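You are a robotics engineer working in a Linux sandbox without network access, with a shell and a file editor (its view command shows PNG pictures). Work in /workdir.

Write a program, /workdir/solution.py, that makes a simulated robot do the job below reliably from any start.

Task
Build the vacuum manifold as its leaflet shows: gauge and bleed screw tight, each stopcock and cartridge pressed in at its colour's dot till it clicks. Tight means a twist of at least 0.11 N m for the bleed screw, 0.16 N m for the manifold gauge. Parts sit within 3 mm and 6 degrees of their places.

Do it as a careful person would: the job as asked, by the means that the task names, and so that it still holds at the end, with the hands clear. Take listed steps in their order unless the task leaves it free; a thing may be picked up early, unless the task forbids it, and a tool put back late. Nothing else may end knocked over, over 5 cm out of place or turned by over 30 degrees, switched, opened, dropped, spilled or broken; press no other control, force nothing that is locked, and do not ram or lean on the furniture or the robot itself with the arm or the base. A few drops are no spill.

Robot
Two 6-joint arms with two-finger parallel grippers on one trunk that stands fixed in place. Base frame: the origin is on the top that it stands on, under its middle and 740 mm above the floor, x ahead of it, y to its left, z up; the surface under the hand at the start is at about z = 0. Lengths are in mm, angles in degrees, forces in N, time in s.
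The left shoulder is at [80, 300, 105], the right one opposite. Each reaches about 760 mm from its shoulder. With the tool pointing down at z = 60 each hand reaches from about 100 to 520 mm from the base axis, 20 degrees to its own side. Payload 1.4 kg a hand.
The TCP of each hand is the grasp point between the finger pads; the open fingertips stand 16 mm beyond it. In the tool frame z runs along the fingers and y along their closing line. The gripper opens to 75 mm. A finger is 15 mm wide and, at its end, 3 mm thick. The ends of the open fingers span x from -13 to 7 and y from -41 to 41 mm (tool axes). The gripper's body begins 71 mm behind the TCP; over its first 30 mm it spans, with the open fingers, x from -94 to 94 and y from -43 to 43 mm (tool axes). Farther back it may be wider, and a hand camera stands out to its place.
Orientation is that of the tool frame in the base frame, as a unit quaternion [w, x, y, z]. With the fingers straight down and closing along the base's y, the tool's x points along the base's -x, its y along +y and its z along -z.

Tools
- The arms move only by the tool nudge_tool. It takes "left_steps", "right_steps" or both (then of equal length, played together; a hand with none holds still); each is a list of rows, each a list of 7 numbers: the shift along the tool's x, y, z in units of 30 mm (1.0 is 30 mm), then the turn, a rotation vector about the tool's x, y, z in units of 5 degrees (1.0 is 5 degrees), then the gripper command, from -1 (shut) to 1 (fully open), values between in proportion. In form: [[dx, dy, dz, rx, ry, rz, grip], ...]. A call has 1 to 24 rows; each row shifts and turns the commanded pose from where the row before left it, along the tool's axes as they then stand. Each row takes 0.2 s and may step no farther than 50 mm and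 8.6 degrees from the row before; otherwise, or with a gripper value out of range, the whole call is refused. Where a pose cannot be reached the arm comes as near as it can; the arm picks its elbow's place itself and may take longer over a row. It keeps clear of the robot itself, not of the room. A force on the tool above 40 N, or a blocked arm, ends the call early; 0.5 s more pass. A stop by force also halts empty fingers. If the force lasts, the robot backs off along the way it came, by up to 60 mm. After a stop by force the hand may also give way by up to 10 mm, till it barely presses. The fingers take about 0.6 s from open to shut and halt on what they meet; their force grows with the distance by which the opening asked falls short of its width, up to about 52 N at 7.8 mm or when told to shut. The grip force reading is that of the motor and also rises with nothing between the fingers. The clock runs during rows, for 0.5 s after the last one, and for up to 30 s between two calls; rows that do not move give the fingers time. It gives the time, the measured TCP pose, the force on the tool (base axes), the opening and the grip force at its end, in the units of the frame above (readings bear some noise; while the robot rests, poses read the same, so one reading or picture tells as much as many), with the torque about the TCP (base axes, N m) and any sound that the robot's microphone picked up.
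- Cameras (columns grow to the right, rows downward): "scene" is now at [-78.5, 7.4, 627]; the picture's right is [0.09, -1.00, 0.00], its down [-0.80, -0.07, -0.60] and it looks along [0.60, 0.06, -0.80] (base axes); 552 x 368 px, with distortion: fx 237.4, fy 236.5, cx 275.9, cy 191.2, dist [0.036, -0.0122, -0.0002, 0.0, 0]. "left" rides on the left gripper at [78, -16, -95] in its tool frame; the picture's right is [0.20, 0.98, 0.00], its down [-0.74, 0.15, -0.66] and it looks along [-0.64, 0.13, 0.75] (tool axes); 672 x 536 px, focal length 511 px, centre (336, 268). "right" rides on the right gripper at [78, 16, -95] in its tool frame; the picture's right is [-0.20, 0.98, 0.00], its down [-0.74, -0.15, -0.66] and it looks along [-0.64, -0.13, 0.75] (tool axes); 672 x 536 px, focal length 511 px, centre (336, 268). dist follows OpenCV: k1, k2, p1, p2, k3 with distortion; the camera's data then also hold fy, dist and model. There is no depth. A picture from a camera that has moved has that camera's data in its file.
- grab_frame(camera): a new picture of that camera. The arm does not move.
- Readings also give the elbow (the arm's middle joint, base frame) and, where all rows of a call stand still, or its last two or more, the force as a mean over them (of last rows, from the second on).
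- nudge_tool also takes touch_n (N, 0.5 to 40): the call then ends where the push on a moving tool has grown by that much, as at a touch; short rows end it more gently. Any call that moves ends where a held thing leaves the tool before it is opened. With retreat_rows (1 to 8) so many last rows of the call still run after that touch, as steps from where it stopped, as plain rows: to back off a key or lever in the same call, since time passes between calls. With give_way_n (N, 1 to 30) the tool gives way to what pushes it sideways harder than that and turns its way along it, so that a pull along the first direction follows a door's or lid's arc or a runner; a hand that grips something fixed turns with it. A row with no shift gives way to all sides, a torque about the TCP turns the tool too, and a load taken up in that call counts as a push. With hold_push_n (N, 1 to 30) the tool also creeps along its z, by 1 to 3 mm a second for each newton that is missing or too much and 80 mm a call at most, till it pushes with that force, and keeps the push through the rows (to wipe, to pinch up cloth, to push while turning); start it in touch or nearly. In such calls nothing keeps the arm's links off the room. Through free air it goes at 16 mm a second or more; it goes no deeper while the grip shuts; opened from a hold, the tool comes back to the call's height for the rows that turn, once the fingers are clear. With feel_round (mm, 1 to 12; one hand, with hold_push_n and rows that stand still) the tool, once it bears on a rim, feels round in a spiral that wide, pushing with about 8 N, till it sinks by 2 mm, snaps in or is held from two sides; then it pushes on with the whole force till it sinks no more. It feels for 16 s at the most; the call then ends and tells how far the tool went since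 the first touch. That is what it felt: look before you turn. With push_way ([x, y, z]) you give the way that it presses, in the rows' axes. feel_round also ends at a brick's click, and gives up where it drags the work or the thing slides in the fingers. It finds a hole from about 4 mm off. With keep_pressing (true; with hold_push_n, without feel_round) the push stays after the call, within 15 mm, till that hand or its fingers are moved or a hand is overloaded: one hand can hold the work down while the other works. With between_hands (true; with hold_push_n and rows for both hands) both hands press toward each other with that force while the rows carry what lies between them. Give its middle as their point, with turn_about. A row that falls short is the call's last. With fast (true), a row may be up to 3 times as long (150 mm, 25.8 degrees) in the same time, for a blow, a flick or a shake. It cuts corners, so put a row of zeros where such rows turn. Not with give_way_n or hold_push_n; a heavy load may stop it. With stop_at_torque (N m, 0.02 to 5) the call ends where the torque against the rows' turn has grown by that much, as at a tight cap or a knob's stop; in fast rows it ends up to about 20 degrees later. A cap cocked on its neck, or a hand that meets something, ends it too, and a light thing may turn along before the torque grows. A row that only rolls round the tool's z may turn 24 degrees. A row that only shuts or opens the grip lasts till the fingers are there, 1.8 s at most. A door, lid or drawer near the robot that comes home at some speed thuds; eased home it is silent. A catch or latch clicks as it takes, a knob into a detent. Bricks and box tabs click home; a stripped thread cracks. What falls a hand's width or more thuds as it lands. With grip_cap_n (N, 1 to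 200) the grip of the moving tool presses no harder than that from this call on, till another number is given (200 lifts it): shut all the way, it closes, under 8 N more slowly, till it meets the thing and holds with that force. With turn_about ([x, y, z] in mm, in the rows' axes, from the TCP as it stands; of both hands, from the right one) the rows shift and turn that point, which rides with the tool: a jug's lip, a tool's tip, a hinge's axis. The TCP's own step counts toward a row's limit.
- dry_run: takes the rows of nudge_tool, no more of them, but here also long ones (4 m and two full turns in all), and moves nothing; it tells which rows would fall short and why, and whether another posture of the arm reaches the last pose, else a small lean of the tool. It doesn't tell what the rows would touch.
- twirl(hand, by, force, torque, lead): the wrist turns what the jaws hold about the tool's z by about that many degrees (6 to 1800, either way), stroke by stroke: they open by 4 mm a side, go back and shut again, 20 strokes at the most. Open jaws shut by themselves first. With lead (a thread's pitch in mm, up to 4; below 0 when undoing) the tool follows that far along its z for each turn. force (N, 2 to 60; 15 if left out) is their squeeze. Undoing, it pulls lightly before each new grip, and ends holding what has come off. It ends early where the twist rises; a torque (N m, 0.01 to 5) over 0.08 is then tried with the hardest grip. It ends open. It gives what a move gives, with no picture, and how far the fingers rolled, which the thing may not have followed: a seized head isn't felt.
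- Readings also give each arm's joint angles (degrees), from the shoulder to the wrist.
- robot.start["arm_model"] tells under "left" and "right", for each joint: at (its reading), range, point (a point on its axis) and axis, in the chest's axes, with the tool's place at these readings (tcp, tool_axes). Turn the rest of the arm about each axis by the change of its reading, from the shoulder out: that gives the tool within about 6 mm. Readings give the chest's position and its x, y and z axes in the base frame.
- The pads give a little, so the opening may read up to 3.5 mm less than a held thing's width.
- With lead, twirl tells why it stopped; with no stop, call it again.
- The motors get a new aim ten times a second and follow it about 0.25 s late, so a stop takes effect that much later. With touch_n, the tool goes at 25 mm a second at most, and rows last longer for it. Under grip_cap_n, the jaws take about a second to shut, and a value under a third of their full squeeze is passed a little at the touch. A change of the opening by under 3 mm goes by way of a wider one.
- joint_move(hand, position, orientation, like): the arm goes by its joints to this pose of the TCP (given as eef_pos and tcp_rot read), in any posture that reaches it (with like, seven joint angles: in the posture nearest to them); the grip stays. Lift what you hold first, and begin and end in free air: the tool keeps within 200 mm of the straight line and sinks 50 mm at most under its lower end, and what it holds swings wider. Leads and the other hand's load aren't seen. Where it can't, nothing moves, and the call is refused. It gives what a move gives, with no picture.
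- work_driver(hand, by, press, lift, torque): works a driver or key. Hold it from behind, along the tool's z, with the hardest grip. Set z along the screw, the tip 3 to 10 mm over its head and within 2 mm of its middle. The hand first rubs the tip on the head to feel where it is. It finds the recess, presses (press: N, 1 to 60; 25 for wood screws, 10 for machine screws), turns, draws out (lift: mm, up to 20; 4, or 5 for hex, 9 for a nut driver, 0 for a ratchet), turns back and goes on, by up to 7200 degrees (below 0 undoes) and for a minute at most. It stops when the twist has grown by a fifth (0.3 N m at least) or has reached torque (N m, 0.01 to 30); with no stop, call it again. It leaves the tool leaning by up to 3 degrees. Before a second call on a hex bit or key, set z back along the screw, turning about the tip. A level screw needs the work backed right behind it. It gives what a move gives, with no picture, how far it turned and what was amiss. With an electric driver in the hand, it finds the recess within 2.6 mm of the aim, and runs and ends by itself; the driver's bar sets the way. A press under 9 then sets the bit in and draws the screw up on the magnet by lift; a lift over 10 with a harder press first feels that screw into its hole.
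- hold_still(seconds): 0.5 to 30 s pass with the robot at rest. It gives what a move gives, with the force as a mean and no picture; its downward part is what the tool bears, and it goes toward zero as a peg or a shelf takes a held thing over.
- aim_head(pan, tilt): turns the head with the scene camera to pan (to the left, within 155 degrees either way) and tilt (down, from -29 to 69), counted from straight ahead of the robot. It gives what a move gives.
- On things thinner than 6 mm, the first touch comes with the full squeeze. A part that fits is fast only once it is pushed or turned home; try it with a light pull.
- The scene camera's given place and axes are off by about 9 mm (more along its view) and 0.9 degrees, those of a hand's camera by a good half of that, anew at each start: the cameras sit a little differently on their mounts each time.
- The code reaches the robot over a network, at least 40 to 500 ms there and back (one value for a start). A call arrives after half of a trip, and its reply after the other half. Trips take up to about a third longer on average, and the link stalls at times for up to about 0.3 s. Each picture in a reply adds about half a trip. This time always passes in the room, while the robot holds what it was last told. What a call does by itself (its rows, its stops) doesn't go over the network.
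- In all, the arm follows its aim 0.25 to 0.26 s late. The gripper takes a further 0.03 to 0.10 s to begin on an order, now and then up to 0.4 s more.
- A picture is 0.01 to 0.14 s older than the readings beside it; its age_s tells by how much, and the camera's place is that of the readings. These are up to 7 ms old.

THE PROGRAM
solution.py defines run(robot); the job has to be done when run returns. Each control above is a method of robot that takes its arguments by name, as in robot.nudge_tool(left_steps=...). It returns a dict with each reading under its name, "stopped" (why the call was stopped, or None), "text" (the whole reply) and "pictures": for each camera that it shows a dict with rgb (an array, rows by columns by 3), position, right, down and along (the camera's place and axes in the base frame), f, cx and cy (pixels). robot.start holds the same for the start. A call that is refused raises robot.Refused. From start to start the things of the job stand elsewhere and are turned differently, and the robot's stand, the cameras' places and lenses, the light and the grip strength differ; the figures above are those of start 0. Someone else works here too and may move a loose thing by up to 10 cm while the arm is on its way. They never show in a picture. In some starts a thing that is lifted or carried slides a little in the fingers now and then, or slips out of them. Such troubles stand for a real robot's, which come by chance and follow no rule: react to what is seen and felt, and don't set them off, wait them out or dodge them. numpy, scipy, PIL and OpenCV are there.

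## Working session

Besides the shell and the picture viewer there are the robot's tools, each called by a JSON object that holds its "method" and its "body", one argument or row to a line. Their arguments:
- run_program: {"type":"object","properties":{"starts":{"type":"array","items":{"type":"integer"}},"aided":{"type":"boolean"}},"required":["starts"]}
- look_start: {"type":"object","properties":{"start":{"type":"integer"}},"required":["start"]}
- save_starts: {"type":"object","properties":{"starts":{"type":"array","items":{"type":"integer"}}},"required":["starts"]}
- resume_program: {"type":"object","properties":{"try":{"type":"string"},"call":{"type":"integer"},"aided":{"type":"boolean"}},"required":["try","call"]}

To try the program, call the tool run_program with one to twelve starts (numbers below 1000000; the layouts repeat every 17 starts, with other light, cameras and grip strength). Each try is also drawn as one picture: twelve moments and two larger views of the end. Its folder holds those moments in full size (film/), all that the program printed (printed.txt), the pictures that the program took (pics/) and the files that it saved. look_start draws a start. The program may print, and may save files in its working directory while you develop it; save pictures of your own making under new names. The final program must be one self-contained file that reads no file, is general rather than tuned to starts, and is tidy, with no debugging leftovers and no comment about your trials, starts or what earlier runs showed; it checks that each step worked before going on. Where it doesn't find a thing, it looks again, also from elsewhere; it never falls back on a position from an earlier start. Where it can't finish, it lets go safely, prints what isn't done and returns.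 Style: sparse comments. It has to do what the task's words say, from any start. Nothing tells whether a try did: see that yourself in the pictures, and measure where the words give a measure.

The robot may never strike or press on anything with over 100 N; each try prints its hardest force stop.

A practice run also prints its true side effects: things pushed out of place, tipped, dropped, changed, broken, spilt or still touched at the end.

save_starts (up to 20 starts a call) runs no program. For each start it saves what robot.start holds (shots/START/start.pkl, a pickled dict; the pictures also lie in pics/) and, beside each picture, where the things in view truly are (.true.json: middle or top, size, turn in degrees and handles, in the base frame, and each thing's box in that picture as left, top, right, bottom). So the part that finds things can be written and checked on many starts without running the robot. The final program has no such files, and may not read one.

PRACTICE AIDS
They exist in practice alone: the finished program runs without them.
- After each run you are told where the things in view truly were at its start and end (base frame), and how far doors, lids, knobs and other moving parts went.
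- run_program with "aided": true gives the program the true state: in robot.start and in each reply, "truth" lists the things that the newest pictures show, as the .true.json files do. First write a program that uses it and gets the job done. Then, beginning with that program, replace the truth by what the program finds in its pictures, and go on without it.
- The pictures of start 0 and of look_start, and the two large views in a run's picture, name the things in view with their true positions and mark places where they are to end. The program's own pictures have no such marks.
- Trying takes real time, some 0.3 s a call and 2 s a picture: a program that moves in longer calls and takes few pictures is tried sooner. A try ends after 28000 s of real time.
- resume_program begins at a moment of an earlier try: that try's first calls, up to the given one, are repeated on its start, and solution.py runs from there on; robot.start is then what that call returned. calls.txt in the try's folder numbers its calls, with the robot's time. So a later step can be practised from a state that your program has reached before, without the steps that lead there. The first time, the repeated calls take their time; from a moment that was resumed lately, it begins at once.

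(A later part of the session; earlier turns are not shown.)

```bash
mkdir -p /workdir/dev && cd /workdir && cat > dev/x0.py <<'EOF'
import numpy as np, time, pickle
from scipy.spatial.transform import Rotation as Rot

def quat_R(q): return Rot.from_quat([q[1],q[2],q[3],q[0]]).as_matrix()
def R_quat(R):
    x,y,z,w=Rot.from_matrix(R).as_quat(); return [w,x,y,z]
def rv(v): return Rot.from_rotvec(np.radians(v)).as_matrix()
DOWN=np.diag([-1.,1,-1])
def down(yaw=0,pitch=0,roll=0):
    # pitch>0: fingers lean ahead
    return rv([0,0,yaw])@rv([roll,0,0])@rv([0,-pitch,0])@DOWN

class Arm:
    def __init__(s,robot,side):
        s.r=robot; s.side=side; s.last=robot.start; s.grip=1.0
    def pose(s): return np.array(s.last[s.side+'_eef_pos']),quat_R(s.last[s.side+'_tcp_rot'])
    def rows(s,p0,R0,p,R,step=40,turn=8):
        w=Rot.from_matrix(R0.T@R).as_rotvec(degrees=True)
        n=max(1,int(np.ceil(max(np.linalg.norm(p-p0)/step,np.linalg.norm(w)/turn))))
        out=[];Rc=R0
        for i in range(n):
            out.append(list(Rc.T@(p-p0)/n/30)+list(w/n/5)+[s.grip]); Rc=Rc@rv(w/n)
        return out
    def go(s,p,R,**k):
        p=np.array(p,float)
        rows=s.rows(*s.pose(),p,R)
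        while rows:
            t=time.time()
            s.last=s.r.nudge_tool(**{s.side+'_steps':rows[:24]},**k); rows=rows[24:]
        q,Q=s.pose()
        print(s.side,'go',p,'err',(q-p).round(1),Rot.from_matrix(Q@R.T).as_rotvec(degrees=True).round(1),s.last['stopped'],list(s.last['pictures']),round(time.time()-t,2))
        return s.last

def run(robot):
    print([a for a in dir(robot) if not a.startswith('_')])
    print(robot.start.get('truth'))
    L=Arm(robot,'left');R=Arm(robot,'right')
    r=R.go([380,-250,220],down(0))
    print(r['text']); print(r.keys())
    for i in range(3):
        r=robot.nudge_tool(right_steps=[[0,0,0,0,0,0,1]]); print(r['right_eef_pos'],r['right_tcp_rot'])
    R.last=r
    R.go([400,-120,260],down(10,35))
    R.go([470,-100,200],down(0,40))
    R.go([470,-0,200],down(0,40))
    R.go([470,-100,120],down(0,40))
    R.go([400,-100,200],down(0,0))
    R.go([428,-30,100],down(0,0))
    R.go([305,-50,100],down(0,0))
    R.go([305,-50,120],down(0,-30))
    R.go([210,-82,80],down(0,0))
    R.go([300,-250,150],down(0,0))
    R.go([335,-280,120],down(0,0))
    R.go([335,-280,120],down(-60,0))
    L.go([300,220,160],down(0,0))
    L.go([230,210,100],down(0,0))
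    L.go([310,210,100],down(0,0))
    L.go([450,120,160],down(0,0))
    L.go([490,120,130],down(0,10))
    L.go([420,100,220],down(0,30))
    L.go([470,100,220],down(0,40))
EOF
cp dev/x0.py solution.py
```

```text
(no output)
```

{"method": "run_program", "body": {
  "starts": [0],
  "aided": true
}}

```text
start 0: the program ran to its end; ended at 32 s after 23 calls; force stops 0; side effects: none; picture: runs/003_start0/film.png
truly, at the start (base frame, mm): manifold base middle [305.0, -50.0, 9.0], turned -85.0 degrees; vial insert middle [210.0, -82.0, 9.0], turned -96.0 degrees; amber vial middle [286.0, 241.0, 32.0], turned -87.0 degrees; amber vial middle [289.0, 189.0, 32.0], turned -87.0 degrees; amber vial middle [334.0, 244.0, 32.0], turned -87.0 degrees; amber vial middle [336.0, 192.0, 32.0], turned -87.0 degrees; manifold chamber middle [515.0, 83.0, 37.0], turned -86.0 degrees; manifold lid middle [428.0, 7.0, 9.0], turned -89.0 degrees; bleed screw middle [222.0, 238.0, 26.0], turned -87.0 degrees; manifold gauge middle [225.0, 186.0, 33.0], turned -87.0 degrees; red stopcock middle [375.0, -288.0, 31.0], turned -114.0 degrees; yellow stopcock middle [295.0, -251.0, 31.0], turned -114.0 degrees; green stopcock middle [415.0, -306.0, 31.0], turned -114.0 degrees; blue stopcock middle [335.0, -270.0, 31.0], turned -114.0 degrees; red cartridge middle [319.0, -315.0, 40.0], turned -114.0 degrees; yellow cartridge middle [399.0, -351.0, 40.0], turned -114.0 degrees
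truly, at the end (base frame, mm): manifold base middle [305.0, -50.0, 9.0], turned -85.0 degrees; vial insert middle [210.0, -82.0, 9.0], turned -96.0 degrees; amber vial middle [286.0, 241.0, 32.0], turned -87.0 degrees; amber vial middle [289.0, 189.0, 32.0], turned -87.0 degrees; amber vial middle [334.0, 244.0, 32.0], turned -87.0 degrees; amber vial middle [336.0, 192.0, 32.0], turned -87.0 degrees; manifold chamber middle [515.0, 83.0, 37.0], turned -86.0 degrees; manifold lid middle [428.0, 7.0, 9.0], turned -89.0 degrees; bleed screw middle [222.0, 238.0, 26.0], turned -87.0 degrees; manifold gauge middle [225.0, 186.0, 33.0], turned -87.0 degrees; red stopcock middle [375.0, -288.0, 31.0], turned -114.0 degrees; yellow stopcock middle [295.0, -251.0, 31.0], turned -114.0 degrees; green stopcock middle [415.0, -306.0, 31.0], turned -114.0 degrees; blue stopcock middle [335.0, -270.0, 31.0], turned -114.0 degrees; red cartridge middle [319.0, -315.0, 40.0], turned -114.0 degrees; yellow cartridge middle [399.0, -351.0, 40.0], turned -114.0 degrees
t of reach, approached as far as the arm can: row 2 (row 2: joint 4 at its end (1 is at the shoulder); short by 39.0 mm and 0.0 degrees)
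right joints allow a turn about the tool's z of: [120.0, -120.0]
chest position: [-0.2, -0.1, 104.9]
chest axes: [[1.0, 0.0, 0.0], [0.0, 1.0, 0.0], [0.0, 0.0, 1.0]]
head pan, tilt: [5.2, 53.0]
dict_keys(['stopped', 'text', 't', 'left_eef_pos', 'left_tcp_rot', 'left_ft_force', 'left_wrist_torque', 'left_gripper_width', 'left_gripper_force', 'left_joint angles', 'left_elbow', 'right_eef_pos', 'right_tcp_rot', 'right_ft_force', 'right_wrist_torque', 'right_gripper_width', 'right_gripper_force', 'right_joint angles', 'right_elbow', 'right hand out of reach, approached as far as the arm can', "right joints allow a turn about the tool's z of", 'chest position', 'chest axes', 'head pan, tilt', 'truth', 'pictures'])
[391.2, -281.6, 143.8] [-0.017, 0.0, 1.0, 0.003]
[391.3, -281.6, 143.9] [-0.017, 0.0, 1.0, 0.003]
[391.3, -281.6, 144.0] [-0.017, 0.0, 1.0, 0.003]
right go [ 400. -120.  260.] err [-3.9  1.   0.2] [-0.6  0.4  0.2] None [] 1.26
right go [ 470. -100.  200.] err [-1.2  0.7 15.6] [ 1.  -1.4  0.5] None [] 2.01
right go [470.   0. 200.] err [ 3.3 -1.8 -2.9] [ 0.  -0.1 -0.4] None [] 1.07
right go [ 470. -100.  120.] err [ 0.5  1.2 -6.8] [-0.9  0.7 -0.9] None [] 1.05
right go [ 400. -100.  200.] err [ 18.3  -3.2 -20.4] [  0.1 -13.3   0.9] None [] 1.04
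right go [428. -30. 100.] err [ -6.5 -61.2  59.2] [  0.3 -10.3   0.1] None [] 1.52
right go [305. -50. 100.] err [ 1.3  3.1 -6.5] [-0.9  0.5  0.1] None [] 1.45
right go [305. -50. 120.] err [ -2.8   2.5 -10.6] [  0.2 -18.5  -0.1] None [] 0.96
right go [210. -82.  80.] err [ 1.3  2.  -1.7] [ 0.5  1.1 -0.1] None [] 0.92
right go [ 300. -250.  150.] err [-3.7  0.7  1.4] [ 0.1 -1.  -0.1] None [] 2.01
right go [ 335. -280.  120.] err [-2.2 -0.3  1.3] [-0.2  0.9  0.1] None [] 1.37
right go [ 335. -280.  120.] err [ 4.6 -0.4 -2.9] [-0.2  0.4  0.7] None [] 1.43
left go [300. 220. 160.] err [ 3.7 -0.2 -1.6] [-0.3  0.  -0.2] None [] 1.44
left go [230. 210. 100.] err [-2.5  0.6  1.6] [-0.3  0.5 -0.1] None [] 1.29
left go [310. 210. 100.] err [-4.2 -1.7  0.2] [ 0.2 -0.6  0.2] None [] 1.54
left go [450. 120. 160.] err [-43.7  32.  -22. ] [-0.6 -2.3  0.1] None [] 1.32
left go [490. 120. 130.] err [-45.   16.6   1.5] [-1.1  3.3 -0.2] None [] 0.81
left go [420. 100. 220.] err [-4.1 -0.8 -1.8] [1.6 3.3 0.2] None [] 1.15
left go [470. 100. 220.] err [-0.7 -3.3 -3.6] [ 0.   0.3 -0.1] None [] 1.44
```

```bash
cd /workdir; ls -R runs/003_start0 | head -40; cat runs/003_start0/calls.txt | cut -c1-300; head -c 6000 runs/003_start0/printed.txt
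```

```text
runs/003_start0:
calls.txt
film
film.png
pics
printed.txt
solution.py

runs/003_start0/film:
00_0s.png
01_6s.png
02_6s.png
03_12s.png
04_12s.png
05_19s.png
06_19s.png
07_26s.png
08_26s.png
09_31s.png
10_31s.png
11_32s.png

runs/003_start0/pics:
000_left.json
000_left.png
000_right.json
000_right.png
000_scene.json
000_scene.png
1 1.1 s nudge_tool
2 2.0 s nudge_tool
3 3.0 s nudge_tool
4 4.0 s nudge_tool
5 5.9 s nudge_tool
6 7.3 s nudge_tool
7 9.0 s nudge_tool
8 10.5 s nudge_tool
9 12.1 s nudge_tool
10 13.0 s nudge_tool
11 14.6 s nudge_tool
12 15.8 s nudge_tool
13 17.1 s nudge_tool
14 19.1 s nudge_tool
15 20.2 s nudge_tool
16 22.6 s nudge_tool
17 24.2 s nudge_tool
18 25.5 s nudge_tool
19 26.9 s nudge_tool
20 28.4 s nudge_tool
21 29.6 s nudge_tool
22 31.0 s nudge_tool
23 32.1 s nudge_tool
['Refused', 'start']
[{'name': 'manifold base', 'centre': [305.0, -50.0, 9.0], 'size': [268.0, 88.0, 18.0], 'yaw': -85.0, 'tilt': 0, 'foot_top_z': [0.0, 18.0]}, {'name': 'vial insert', 'centre': [210.0, -82.0, 9.0], 'size': [136.0, 32.0, 18.0], 'yaw': -96.0, 'tilt': 0, 'foot_top_z': [0.0, 18.0]}, {'name': 'amber vial', 'centre': [286.0, 241.0, 32.0], 'size': [18.0, 18.0, 55.0], 'yaw': -87.0, 'tilt': 0, 'foot_top_z': [4.0, 59.0]}, {'name': 'amber vial', 'centre': [289.0, 189.0, 32.0], 'size': [18.0, 18.0, 55.0], 'yaw': -87.0, 'tilt': 0, 'foot_top_z': [4.0, 59.0]}, {'name': 'amber vial', 'centre': [334.0, 244.0, 32.0], 'size': [18.0, 18.0, 55.0], 'yaw': -87.0, 'tilt': 0, 'foot_top_z': [4.0, 59.0]}, {'name': 'amber vial', 'centre': [336.0, 192.0, 32.0], 'size': [18.0, 18.0, 55.0], 'yaw': -87.0, 'tilt': 0, 'foot_top_z': [4.0, 59.0]}, {'name': 'manifold chamber', 'centre': [515.0, 83.0, 37.0], 'size': [250.0, 58.0, 74.0], 'yaw': -86.0, 'tilt': 0, 'foot_top_z': [0.0, 74.0]}, {'name':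 'manifold lid', 'centre': [428.0, 7.0, 9.0], 'size': [250.0, 58.0, 17.0], 'yaw': -89.0, 'tilt': 0, 'foot_top_z': [0.0, 17.0]}, {'name': 'bleed screw', 'centre': [222.0, 238.0, 26.0], 'size': [22.0, 22.0, 25.0], 'yaw': -87.0, 'tilt': 0, 'foot_top_z': [13.0, 38.0]}, {'name': 'manifold gauge', 'centre': [225.0, 186.0, 33.0], 'size': [42.0, 42.0, 41.0], 'yaw': -87.0, 'tilt': 0, 'foot_top_z': [13.0, 54.0]}, {'name': 'red stopcock', 'centre': [375.0, -288.0, 31.0], 'size': [14.0, 25.0, 47.0], 'yaw': -114.0, 'tilt': 0, 'foot_top_z': [7.0, 54.0]}, {'name': 'yellow stopcock', 'centre': [295.0, -251.0, 31.0], 'size': [14.0, 25.0, 47.0], 'yaw': -114.0, 'tilt': 0, 'foot_top_z': [7.0, 54.0]}, {'name': 'green stopcock', 'centre': [415.0, -306.0, 31.0], 'size': [14.0, 25.0, 47.0], 'yaw': -114.0, 'tilt': 0, 'foot_top_z': [7.0, 54.0]}, {'name': 'blue stopcock', 'centre': [335.0, -270.0, 31.0], 'size': [14.0, 25.0, 47.0], 'yaw': -114.0, 'tilt': 0, 'foot_top_z': [7.0, 54.0]}, {'name': 'red cartridge', 'centre': [319.0, -315.0, 40.0], 'size': [21.0, 21.0, 71.0], 'yaw': -114.0, 'tilt': 0, 'foot_top_z': [4.0, 75.0]}, {'name': 'yellow cartridge', 'centre': [399.0, -351.0, 40.0], 'size': [21.0, 21.0, 71.0], 'yaw': -114.0, 'tilt': 0, 'foot_top_z': [4.0, 75.0]}]
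right go [ 380. -250.  220.] err [ 11.2 -31.7 -76.3] [0.3 1.9 0. ] None [] 1.01
t: 1.1
left_eef_pos: [398.1, 294.9, 111.9]
left_tcp_rot: [-0.006, -0.001, 1.0, -0.004]
left_ft_force: [-0.4, -0.5, 0.1]
left_wrist_torque: [-0.01, -0.01, 0.01]
left_gripper_width: 74.7
left_gripper_force: 0.1
left_joint angles: [0.5, 25.4, 0.0, 76.6, 78.8, 89.5, 0.7]
left_elbow: [194.6, 296.6, 344.7]
right_eef_pos: [391.2, -281.7, 143.7]
right_tcp_rot: [-0.017, 0.0, 1.0, 0.003]
right_ft_force: [0.7, -0.7, 0.0]
right_wrist_torque: [0.01, 0.0, -0.01]
right_gripper_width: 75.2
right_gripper_force: 0.1
right_joint angles: [2.6, 25.7, 0.0, 69.1, 87.1, 89.5, 2.6]
right_elbow: [195.5, -293.3, 346.0]
right hand out of reach, approached as far as the arm can: row 2 (row 2: joint 4 at its end (1 is at the shoulder); short by 39.0 mm and 0.0 degrees)
right joints allow a turn about the tool's z of: [120.0, -120.0]
chest position: [-0.2, -0.1, 104.9]
chest axes: [[1.0, 0.0, 0.0], [0.0, 1.0, 0.0], [0.0, 0.0, 1.0]]
head pan, tilt: [5.2, 53.0]
dict_keys(['stopped', 'text', 't', 'left_eef_pos', 'left_tcp_rot', 'left_ft_force', 'left_wrist_torque', 'left_gripper_width', 'left_gripper_force', 'left_joint angles', 'left_elbow', 'right_eef_pos', 'right_tcp_rot', 'right_ft_force', 'right_wrist_torque', 'right_gripper_width', 'right_gripper_force', 'right_joint angles', 'right_elbow', 'right hand out of reach, approached as far as the arm can', "right joints allow a turn about the tool's z of", 'chest position', 'chest axes', 'head pan, tilt', 'truth', 'pictures'])
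[391.2, -281.6, 143.8] [-0.017, 0.0, 1.0, 0.003]
[391.3, -281.6, 143.9] [-0.017, 0.0, 1.0, 0.003]
[391.3, -281.6, 144.0] [-0.017, 0.0, 1.0, 0.003]
right go [ 400. -120.  260.] err [-3.9  1.   0.2] [-0.6  0.4  0.2] None [] 1.26
right go [ 470. -100.  200.] err [-1.2  0.7 15.6] [ 1.  -1.4  0.5] None [] 2.01
right go [470.   0. 200.] err [ 3.3 -1.8 -2.9] [ 0.  -0.1 -0.4] None [] 1.07
right go [ 470. -100.  120.] err [ 0.5  1.2 -6.8] [-0.9  0.7 -0.9] None [] 1.05
right go [ 400. -100.  200.] err [ 18.3  -3.2 -20.4] [  0.1 -13.3   0.9] None [] 1.04
right go [428. -30. 100.] err [ -6.5 -61.2  59.2] [  0.3 -10.3   0.1] None [] 1.52
right go [305. -50. 100.] err [ 1.3  3.1 -6.5] [-0.9  0.5  0.1] None [] 1.45
right go [305. -50. 120.] err [ -2.8   2.5 -10.6] [  0.2 -18.5  -0.1] None [] 0.96
right go [210. -82.  80.] err [ 1.3  2.  -1.7] [ 0.5  1.1 -0.1] None [] 0.92
right go [ 300. -250.  150.] err [-3.7  0.7  1.4] [ 0.1 -1.  -0.1] None [] 2.01
right go [ 335. -280.  120.] err [-2.2 -0.3  1.3] [-0.2  0.9  0.1] None [] 1.37
right go [ 335. -280.  120.] err [ 4.6 -0.4 -2.9] [-0.2  0.4  0.7] None [] 1.43
left go [300. 220. 160.] err [ 3.7 -0.2 -1.6] [-0.3  0.  -0.2] None [] 1.44
left go [230. 210. 100.] err [-2.5  0.6  1.6] [-0.3  0.5 -0.1] None [] 1.29
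left go [310. 210. 100.] err [-4.2 -1.7  0.2] [ 0.2 -0.6  0.2] None [] 1.54
left go [450. 120. 160.] err [-43.7  32.  -22. ] [-0.6 -2.3  0.1] None [] 1.32
left go [490. 120. 130.] err [-45.   16.6   1.5] [-1.1  3.3 -0.2] None [] 0.81
left go [420. 100. 220.] err [-4.1 -0.8 -1.8] [1.6 3.3 0.2] None [] 1.15
left go [470. 100. 220.] err [-0.7 -3.3 -3.6] [ 0.   0.3 -0.1] None [] 1.44
```

```bash
cd /workdir && cat > dev/kin0.py <<'EOF'
import numpy as np, pickle
from scipy.spatial.transform import Rotation as Rot
def rv(v): return Rot.from_rotvec(np.radians(v)).as_matrix()
IDX=[0,1,3,4,5,6]
class Kin:
    def __init__(s,start,side):
        m=start['arm_model'][side]
        s.at=np.array(m['at'])[IDX]; s.rng=np.array(m['range'])[IDX]
        s.pt=np.array(m['point'])[IDX]+start['chest position']; s.ax=np.array(m['axis'])[IDX]
        s.ax/=np.linalg.norm(s.ax,axis=1)[:,None]
        s.p0=np.array(m['tcp'])+start['chest position']; s.R0=Rot.from_matrix(np.array(m['tool_axes']).T).as_matrix()
    def fk(s,q,full=False):
        R=np.eye(3);t=np.zeros(3);P=[];A=[]
        for i in range(6):
            P.append(R@s.pt[i]+t);A.append(R@s.ax[i])
            Q=rv(s.ax[i]*(q[i]-s.at[i])); t=t+R@(s.pt[i]-Q@s.pt[i]); R=R@Q
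        p=R@s.p0+t
        if full: return p,R@s.R0,np.array(P),np.array(A)
        return p,R@s.R0
    def ik(s,p,R,q=None,lim=True):
        q=s.at.copy() if q is None else np.array(q,float)
        for it in range(60):
            pp,RR,P,A=s.fk(q,True)
            e=np.r_[p-pp,200*Rot.from_matrix(R@RR.T).as_rotvec()]
            if np.linalg.norm(e)<0.02: break
            J=np.vstack([np.cross(A,pp-P).T,200*A.T])
            d=np.degrees(np.linalg.solve(J.T@J+25*np.eye(6),J.T@e))
            d*=min(1,20/np.abs(d).max()); q=q+d
            if lim: q=np.clip(q,s.rng[:,0],s.rng[:,1])
        return q,np.linalg.norm(e)
DOWN=np.diag([-1.,1,-1])
def down(yaw=0,pitch=0,roll=0): return rv([0,0,yaw])@rv([roll,0,0])@rv([0,-pitch,0])@DOWN
if __name__=='__main__':
    st=pickle.load(open('shots/0/start.pkl','rb'))
    k=Kin(st,'right')
    print(k.fk([2.6,25.7,69.1,87.1,89.5,2.6]))
    for side in ['left','right']:
        kk=Kin(st,side)
        p,R,P,A=kk.fk([0,0,90,0,90,0],True); print(side,p.round(1),R.round(3),P.round(1),A.round(3),sep='\n')
    for pitch in [0,10,20,30,45,60]:
        print('pitch',pitch,' max z vs radius, and min z')
        out=[]
        for r in range(150,700,50):
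            ok=[]
            q=None
            for z in range(0,420,10):
                q,e=k.ik(np.array([60+r,-300,z]),down(0,pitch),None if q is None else q)
                if e<.5: ok.append(z)
            out.append(f'{r}:{min(ok)}-{max(ok)}' if ok else f'{r}:-')
        print(out)
    for yaw in [-90,-60,-45,-30,0,30,45,60,90,110]:
        out=[]
        for r in range(150,700,50):
            ok=[];q=None
            for z in range(0,300,10):
                q,e=k.ik(np.array([60+r,-300,z]),down(yaw,0),None if q is None else q)
                if e<.5: ok.append(z)
            out.append(f'{r}:{min(ok)}-{max(ok)}' if ok else f'{r}:-')
        print(yaw,out)
EOF
time python3 dev/kin0.py
```

```text
(array([ 391.07528025, -281.58711667,  143.43818399]), array([[-9.99436663e-01,  4.26712050e-04, -3.35585201e-02],
       [ 1.83234477e-04,  9.99973643e-01,  7.25805393e-03],
       [ 3.35607327e-02,  7.24781612e-03, -9.99410399e-01]]))
left
[565.1 300.  384.9]
[[ 0. -0.  1.]
 [ 0.  1.  0.]
 [-1.  0.  0.]]
[[ 59.8 299.9  64. ]
 [ 79.8 299.9 104.9]
 [ 79.8 299.8 369. ]
 [324.8 299.8 429. ]
 [398.8 299.9 468.4]
 [434.1 299.9 428.9]]
[[ 0.  0. -1.]
 [-0.  1.  0.]
 [-0.  1.  0.]
 [-0.  1.  0.]
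 [ 0. -0.  1.]
 [-1. -0. -0.]]
right
[ 565.1 -300.1  384.9]
[[-0. -0.  1.]
 [ 0.  1.  0.]
 [-1.  0. -0.]]
[[  59.8 -300.1   64. ]
 [  79.8 -300.1  104.9]
 [  79.8 -300.1  368.9]
 [ 324.8 -300.1  428.9]
 [ 398.8 -300.1  468.4]
 [ 434.1 -300.1  428.9]]
[[ 0.  0.  1.]
 [ 0.  1.  0.]
 [ 0.  1.  0.]
 [ 0.  1.  0.]
 [-0. -0. -1.]
 [ 1.  0. -0.]]
pitch 0  max z vs radius, and min z
['150:0-170', '200:0-170', '250:0-170', '300:0-160', '350:0-140', '400:0-110', '450:0-50', '500:-', '550:-', '600:-', '650:-']
pitch 10  max z vs radius, and min z
['150:0-190', '200:0-210', '250:0-210', '300:0-210', '350:0-190', '400:0-170', '450:0-120', '500:0-40', '550:-', '600:-', '650:-']
pitch 20  max z vs radius, and min z
['150:0-220', '200:0-250', '250:0-260', '300:0-260', '350:0-250', '400:0-220', '450:0-190', '500:0-130', '550:0-30', '600:-', '650:-']
pitch 30  max z vs radius, and min z
['150:0-260', '200:0-290', '250:0-300', '300:0-300', '350:0-300', '400:0-280', '450:0-250', '500:0-200', '550:0-130', '600:0-10', '650:-']
pitch 45  max z vs radius, and min z
['150:0-330', '200:0-360', '250:0-370', '300:0-370', '350:0-370', '400:0-350', '450:0-330', '500:0-290', '550:0-240', '600:0-170', '650:0-60']
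pitch 60  max z vs radius, and min z
['150:100-410', '200:40-410', '250:20-410', '300:0-410', '350:0-410', '400:0-410', '450:0-400', '500:0-370', '550:0-330', '600:0-280', '650:0-210']
-90 ['150:0-150', '200:0-170', '250:0-180', '300:0-170', '350:0-160', '400:0-140', '450:0-100', '500:0-30', '550:-', '600:-', '650:-']
-60 ['150:0-160', '200:0-170', '250:0-180', '300:0-170', '350:0-150', '400:0-120', '450:0-80', '500:-', '550:-', '600:-', '650:-']
-45 ['150:0-160', '200:0-170', '250:0-170', '300:0-170', '350:0-150', '400:0-120', '450:0-60', '500:-', '550:-', '600:-', '650:-']
-30 ['150:0-160', '200:0-170', '250:0-170', '300:0-170', '350:0-150', '400:0-110', '450:0-50', '500:-', '550:-', '600:-', '650:-']
0 ['150:0-170', '200:0-170', '250:0-170', '300:0-160', '350:0-140', '400:0-110', '450:0-50', '500:-', '550:-', '600:-', '650:-']
30 ['150:0-160', '200:0-170', '250:0-170', '300:0-170', '350:0-150', '400:0-110', '450:0-50', '500:-', '550:-', '600:-', '650:-']
45 ['150:0-160', '200:0-170', '250:0-170', '300:0-170', '350:0-150', '400:0-120', '450:0-60', '500:-', '550:-', '600:-', '650:-']
60 ['150:0-160', '200:0-170', '250:0-180', '300:0-170', '350:0-150', '400:0-120', '450:0-80', '500:-', '550:-', '600:-', '650:-']
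90 ['150:0-150', '200:0-170', '250:0-180', '300:0-170', '350:0-160', '400:0-140', '450:0-100', '500:0-30', '550:-', '600:-', '650:-']
110 ['150:0-140', '200:0-160', '250:0-170', '300:0-170', '350:0-170', '400:0-150', '450:0-110', '500:0-60', '550:-', '600:-', '650:-']
real	2m21.479s
user	2m21.053s
sys	0m0.123s
```

```bash
cd /workdir && cat > dev/base0.py <<'EOF'
import numpy as np, time, pickle, cv2
from scipy.spatial.transform import Rotation as Rot

def quat_R(q): return Rot.from_quat([q[1],q[2],q[3],q[0]]).as_matrix()
def rv(v): return cv2.Rodrigues(np.radians(np.asarray(v,float)))[0]
def logR(R): return Rot.from_matrix(R).as_rotvec(degrees=True)
DOWN=np.diag([-1.,1,-1])
def down(yaw=0,pitch=0,roll=0):
    return rv([0,0,yaw])@rv([roll,0,0])@rv([0,-pitch,0])@DOWN
IDX=[0,1,3,4,5,6]
class Kin:
    def __init__(s,start,side):
        m=start['arm_model'][side]
        s.at=np.array(m['at'])[IDX]; s.rng=np.array(m['range'])[IDX]
        s.pt=np.array(m['point'])[IDX]+[0,0,105]; s.ax=np.array(m['axis'])[IDX]
        s.ax/=np.linalg.norm(s.ax,axis=1)[:,None]
        s.p0=np.array(m['tcp'])+[0,0,105]; s.R0=Rot.from_matrix(np.array(m['tool_axes']).T).as_matrix()
    def fk(s,q,full=False):
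        R=np.eye(3);t=np.zeros(3);P=[];A=[]
        for i in range(6):
            P.append(R@s.pt[i]+t);A.append(R@s.ax[i])
            Q=rv(s.ax[i]*(q[i]-s.at[i])); t=t+R@(s.pt[i]-Q@s.pt[i]); R=R@Q
        p=R@s.p0+t
        if full: return p,R@s.R0,np.array(P),np.array(A)
        return p,R@s.R0
    def ik(s,p,R,q=None,margin=0):
        q=s.at.copy() if q is None else np.array(q,float)
        for it in range(40):
            pp,RR,P,A=s.fk(q,True)
            e=np.r_[p-pp,200*cv2.Rodrigues(R@RR.T)[0].ravel()]
            if np.linalg.norm(e)<0.02: break
            J=np.vstack([np.cross(A,pp-P).T,200*A.T])
            d=np.degrees(np.linalg.solve(J.T@J+9*np.eye(6),J.T@e))
            d*=min(1,25/np.abs(d).max()); q0=q
            q=np.clip(q+d,s.rng[:,0]+margin,s.rng[:,1]-margin)
            if np.abs(q-q0).max()<1e-3: break
        return q,np.linalg.norm(e)
import os
def first_start(robot):
    if 'arm_model' in robot.start: return robot.start
    return pickle.load(open('/workdir/shots/0/start.pkl','rb'))
LOG=[]
class Arm:
    def __init__(s,robot,side):
        s.r=robot; s.side=side; s.last=robot.start; s.grip=1.0; s.k=Kin(first_start(robot),side)
    def pose(s): return np.array(s.last[s.side+'_eef_pos']),quat_R(s.last[s.side+'_tcp_rot'])
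    def q(s): return np.array(s.last[s.side+'_joint angles'])[IDX]
    def send(s,rows,**k):
        while rows:
            s.last=s.r.nudge_tool(**{s.side+'_steps':rows[:24]},**k); rows=rows[24:]
            LOG.append({a:b for a,b in s.last.items() if a!='pictures'})
        return s.last
    def torows(s,path):
        out=[]
        for (p0,R0),(p1,R1) in zip(path,path[1:]):
            out.append([float(x) for x in list(R0.T@(p1-p0)/30)+list(logR(R0.T@R1)/5)+[s.grip]])
        return out
    def go(s,p,R,line=False,**k):
        p=np.array(p,float); q0=s.q()
        q1,e=s.k.ik(p,R,q0,1)
        if e>1: print('UNREACH',s.side,p,e,q1.round()); return None
        p0,R0=s.pose()
        w=logR(R0.T@R)
        n=max(1,int(np.ceil(max(np.linalg.norm(p-p0)/30,np.linalg.norm(w)/6))))
        if line: path=[(p0+(p-p0)*i/n,R0@rv(w*i/n)) for i in range(n+1)]
        else: path=[(p0,R0)]+[s.k.fk(q0+(q1-q0)*i/n) for i in range(1,n+1)]
        s.send(s.torows(path),**k)
        q,Q=s.pose()
        print(s.side,'go',p.round(),'err',(q-p).round(1),logR(Q@R.T).round(1),s.last['stopped'])
        return s.last
    def snap(s,cam=None):
        r=s.r.grab_frame(camera=cam or s.side); LOG.append(r); return r
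EOF
cat > dev/x1.py <<'EOF'
def run(robot):
    L=Arm(robot,'left');R=Arm(robot,'right')
    def v(A,p,yaw,pitch):
        if A.go(p,down(yaw,pitch)) is not None: A.snap()
    v(R,[380,-250,170],0,15)
    for i in range(15):
        r=R.send([[0,0.3/30,0,0,0,0,1]]); print(r['right_eef_pos'],r['right_ft_force'])
    r=R.snap(); print(r['text'], r.keys())
    v(R,[400,-120,260],10,35)
    v(R,[450,-110,230],10,45)
    v(R,[500,-100,200],0,45)
    v(R,[500,-0,220],0,48)
    v(R,[520,-110,130],0,35)
    v(R,[520,-10,160],0,35)
    v(R,[420,-50,150],20,20)
    v(R,[410,-60,60],60,0)
    v(R,[280,-80,120],20,0)
    v(R,[290,-30,80],60,0)
    v(R,[200,-80,70],10,0)
    v(R,[280,-250,150],0,0)
    v(R,[335,-280,110],0,0)
    v(R,[335,-280,110],-60,0)
    v(R,[335,-280,110],-110,0)
    v(R,[335,-280,110],0,0)
    v(R,[335,-280,110],60,0)
    v(R,[335,-280,110],100,0)
    v(R,[335,-280,120],0,30)
    v(L,[300,220,150],0,0)
    v(L,[220,210,100],0,0)
    v(L,[310,210,100],0,0)
    v(L,[290,210,110],-20,30)
    v(L,[420,150,130],-20,10)
    v(L,[490,130,130],-20,20)
    v(L,[420,60,80],-30,10)
    v(L,[300,40,80],-30,0)
    v(L,[420,100,240],0,35)
    v(L,[500,100,220],0,45)
    pickle.dump(LOG,open('log.pkl','wb'))
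EOF
cat dev/base0.py dev/x1.py > solution.py
```

```text
(no output)
```

{"method": "run_program", "body": {
  "starts": [0],
  "aided": true
}}

```text
start 0: the program ran to its end; ended at 88 s after 74 calls; force stops 0; side effects: none; picture: runs/004_start0/film.png
truly, at the start (base frame, mm): manifold base middle [305.0, -50.0, 9.0], turned -85.0 degrees; vial insert middle [210.0, -82.0, 9.0], turned -96.0 degrees; amber vial middle [286.0, 241.0, 32.0], turned -87.0 degrees; amber vial middle [289.0, 189.0, 32.0], turned -87.0 degrees; amber vial middle [334.0, 244.0, 32.0], turned -87.0 degrees; amber vial middle [336.0, 192.0, 32.0], turned -87.0 degrees; manifold chamber middle [515.0, 83.0, 37.0], turned -86.0 degrees; manifold lid middle [428.0, 7.0, 9.0], turned -89.0 degrees; bleed screw middle [222.0, 238.0, 26.0], turned -87.0 degrees; manifold gauge middle [225.0, 186.0, 33.0], turned -87.0 degrees; red stopcock middle [375.0, -288.0, 31.0], turned -114.0 degrees; yellow stopcock middle [295.0, -251.0, 31.0], turned -114.0 degrees; green stopcock middle [415.0, -306.0, 31.0], turned -114.0 degrees; blue stopcock middle [335.0, -270.0, 31.0], turned -114.0 degrees; red cartridge middle [319.0, -315.0, 40.0], turned -114.0 degrees; yellow cartridge middle [399.0, -351.0, 40.0], turned -114.0 degrees
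truly, at the end (base frame, mm): manifold base middle [305.0, -50.0, 9.0], turned -85.0 degrees; vial insert middle [210.0, -82.0, 9.0], turned -96.0 degrees; amber vial middle [286.0, 241.0, 32.0], turned -87.0 degrees; amber vial middle [289.0, 189.0, 32.0], turned -87.0 degrees; amber vial middle [334.0, 244.0, 32.0], turned -87.0 degrees; amber vial middle [336.0, 192.0, 32.0], turned -87.0 degrees; manifold chamber middle [528.0, 129.0, 37.0], turned -86.0 degrees; manifold lid middle [428.0, 7.0, 9.0], turned -89.0 degrees; bleed screw middle [222.0, 238.0, 26.0], turned -87.0 degrees; manifold gauge middle [225.0, 186.0, 33.0], turned -87.0 degrees; red stopcock middle [375.0, -288.0, 31.0], turned -114.0 degrees; yellow stopcock middle [295.0, -251.0, 31.0], turned -114.0 degrees; green stopcock middle [415.0, -306.0, 31.0], turned -114.0 degrees; blue stopcock middle [335.0, -270.0, 31.0], turned -114.0 degrees; red cartridge middle [319.0, -315.0, 40.0], turned -114.0 degrees; yellow cartridge middle [399.0, -351.0, 40.0], turned -114.0 degrees
[1.4, 0.1, -0.2]
[380.8, -248.9, 168.2] [0.8, -0.1, 1.2]
[380.8, -248.1, 168.0] [0.8, 0.3, 0.5]
[380.8, -248.1, 168.0] [-0.6, 0.0, 0.0]
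[380.8, -248.1, 168.0] [1.0, 0.3, 0.2]
[380.8, -247.2, 168.0] [0.6, -0.8, 1.1]
[380.7, -247.2, 168.0] [1.2, 0.6, 1.2]
[380.7, -247.2, 168.0] [0.8, 0.3, 0.1]
[380.7, -247.1, 168.0] [0.0, 0.1, 0.6]
[380.4, -246.1, 168.1] [1.1, -0.8, 0.6]
[380.4, -246.1, 168.1] [1.2, 0.5, -0.1]
taken dict_keys(['stopped', 'text', 'taken', 'truth', 'pictures'])
right go [ 400. -120.  260.] err [-2.9 -0.1  1.2] [-0.3 -0.2  0. ] None
right go [ 450. -110.  230.] err [ 1.8  4.5 -2.1] [ 0.3  0.2 -0. ] None
right go [ 500. -100.  200.] err [-3.6 -3.   3.1] [-0.4 -0.2  0.8] None
right go [500.   0. 220.] err [ 5.  -2.3  3.3] [ 0.2 -0.5 -0.8] None
right go [ 520. -110.  130.] err [ 0.8  1.2 -7.5] [-0.7  0.6 -0.9] None
UNREACH right [520. -10. 160.] 4.177492073047917 [ 36.  66.   3.  87. 110.  31.]
right go [420. -50. 150.] err [ 0.8 -4.5 -4.5] [-0.2 -0.1 -0.2] None
right go [410. -60.  60.] err [-0.1  0.7 12.2] [ 0.6 -0.8  0.3] None
right go [280. -80. 120.] err [ 1.7  1.5 -5.7] [-0.5  0.8  0.8] None
right go [290. -30.  80.] err [-4.3 -2.8  5.8] [ 0.3 -0.1 -0.9] None
right go [200. -80.  70.] err [ 3.   1.6 -4. ] [-0.   0.2  0.8] None
right go [ 280. -250.  150.] err [-0.2 -0.5 -2.5] [-0.5  0.  -0.2] None
right go [ 335. -280.  110.] err [-4.   0.3  5. ] [0.  0.  0.2] None
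right go [ 335. -280.  110.] err [ 4.   1.1 -2.3] [0.2 0.  0.7] None
right go [ 335. -280.  110.] err [ 0.8 -0.2  0.3] [ 0.1 -0.3  0. ] None
right go [ 335. -280.  110.] err [-3.2 -0.8  0.9] [ 0.3 -0.2 -1.4] None
right go [ 335. -280.  110.] err [ 3.6  0.5 -0.7] [ 0.2  0.3 -0.3] None
right go [ 335. -280.  110.] err [-0.6 -0.6 -0.5] [-0.   0.2  0.1] None
right go [ 335. -280.  120.] err [-1.4  3.   1.4] [-0.1  0.2  1.4] None
left go [300. 220. 150.] err [ 4.1 -0.9 -1.3] [-0.3 -0.1 -0.2] None
left go [220. 210. 100.] err [-3.4  0.1  2.6] [-0.2  0.5 -0.1] None
left go [310. 210. 100.] err [-4.9  0.3 -1.3] [0.2 0.1 0.5] None
left go [290. 210. 110.] err [4.8 2.8 0.8] [0.4 0.1 0.4] None
left go [420. 150. 130.] err [-1.8  0.4  1.5] [-0.1 -1.1 -0.7] None
left go [490. 130. 130.] err [-4.2 -3.9  1.2] [ 0.2  0.6 -0.2] None
left go [420.  60.  80.] err [6.8 1.6 3.9] [-0.5 -0.8  0.1] None
left go [300.  40.  80.] err [ 1.6 -1.6 -9.2] [ 0.7  0.7 -0.1] None
left go [420. 100. 240.] err [-4.8 -1.8 -4.5] [ 0.4  1.4 -0.4] None
left go [500. 100. 220.] err [-3.4  1.2 13.7] [-1.2 -1.3  0.5] None
```

```bash
cd /workdir; ls runs/004_start0 runs/004_start0/pics | head -80; head -20 runs/004_start0/printed.txt
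```

```text
runs/004_start0:
calls.txt
film
film.png
log.pkl
pics
printed.txt
solution.py

runs/004_start0/pics:
000_left.json
000_left.png
000_right.json
000_right.png
000_scene.json
000_scene.png
002_right.json
002_right.png
020_right.json
020_right.png
023_right.json
023_right.png
025_right.json
025_right.png
027_right.json
027_right.png
030_right.json
030_right.png
032_right.json
032_right.png
034_right.json
034_right.png
037_right.json
037_right.png
039_right.json
039_right.png
041_right.json
041_right.png
044_right.json
044_right.png
047_right.json
047_right.png
049_right.json
049_right.png
051_right.json
051_right.png
054_right.json
054_right.png
057_right.json
057_right.png
059_right.json
059_right.png
062_right.json
062_right.png
064_right.json
064_right.png
067_left.json
067_left.png
069_left.json
069_left.png
071_left.json
071_left.png
074_left.json
074_left.png
076_left.json
076_left.png
078_left.json
078_left.png
081_left.json
081_left.png
083_left.json
083_left.png
085_left.json
085_left.png
088_left.json
088_left.png
right go [ 380. -250.  170.] err [ 1.3  0.2 -1.9] [0.3 0.6 0. ] None
[381.2, -249.8, 168.0] [0.7, -0.3, 0.9]
[381.1, -249.7, 168.0] [1.0, -0.1, 0.3]
[381.1, -249.7, 168.0] [1.0, 0.4, -0.4]
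[380.8, -249.0, 168.2] [1.0, -0.2, -0.4]
[380.8, -249.0, 168.2] [1.4, 0.1, -0.2]
[380.8, -248.9, 168.2] [0.8, -0.1, 1.2]
[380.8, -248.1, 168.0] [0.8, 0.3, 0.5]
[380.8, -248.1, 168.0] [-0.6, 0.0, 0.0]
[380.8, -248.1, 168.0] [1.0, 0.3, 0.2]
[380.8, -247.2, 168.0] [0.6, -0.8, 1.1]
[380.7, -247.2, 168.0] [1.2, 0.6, 1.2]
[380.7, -247.2, 168.0] [0.8, 0.3, 0.1]
[380.7, -247.1, 168.0] [0.0, 0.1, 0.6]
[380.4, -246.1, 168.1] [1.1, -0.8, 0.6]
[380.4, -246.1, 168.1] [1.2, 0.5, -0.1]
taken dict_keys(['stopped', 'text', 'taken', 'truth', 'pictures'])
right go [ 400. -120.  260.] err [-2.9 -0.1  1.2] [-0.3 -0.2  0. ] None
right go [ 450. -110.  230.] err [ 1.8  4.5 -2.1] [ 0.3  0.2 -0. ] None
right go [ 500. -100.  200.] err [-3.6 -3.   3.1] [-0.4 -0.2  0.8] None
```

```bash
cd /workdir; cat > dev/mont.py <<'EOF'
import sys,cv2,numpy as np,os
def mont(files,out,cols=3,flip=True,scale=1.0):
    ims=[]
    for f in files:
        a=cv2.imread(f) if isinstance(f,str) else f
        if flip: a=a[::-1,::-1].copy()
        if scale!=1: a=cv2.resize(a,None,fx=scale,fy=scale,interpolation=cv2.INTER_AREA if scale<1 else cv2.INTER_CUBIC)
        if isinstance(f,str): cv2.putText(a,os.path.basename(f)[:-4],(5,18),0,0.55,(0,255,255),1,cv2.LINE_AA)
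        ims.append(a)
    h=max(a.shape[0] for a in ims);w=max(a.shape[1] for a in ims)
    ims=[cv2.copyMakeBorder(a,0,h-a.shape[0],0,w-a.shape[1],0) for a in ims]
    while len(ims)%cols: ims.append(np.zeros_like(ims[0]))
    cv2.imwrite(out,np.vstack([np.hstack(ims[i:i+cols]) for i in range(0,len(ims),cols)]))
if __name__=='__main__':
    mont(sys.argv[4:],sys.argv[1],int(sys.argv[2]),True,float(sys.argv[3]))
EOF
cd runs/004_start0/pics; python3 /workdir/dev/mont.py /workdir/v/a.png 2 1.3 023_right.png 025_right.png 027_right.png 030_right.png; python3 /workdir/dev/mont.py /workdir/v/b.png 3 1 032_right.png 034_right.png 037_right.png 039_right.png 041_right.png 044_right.png
```

```text
(no output)
```

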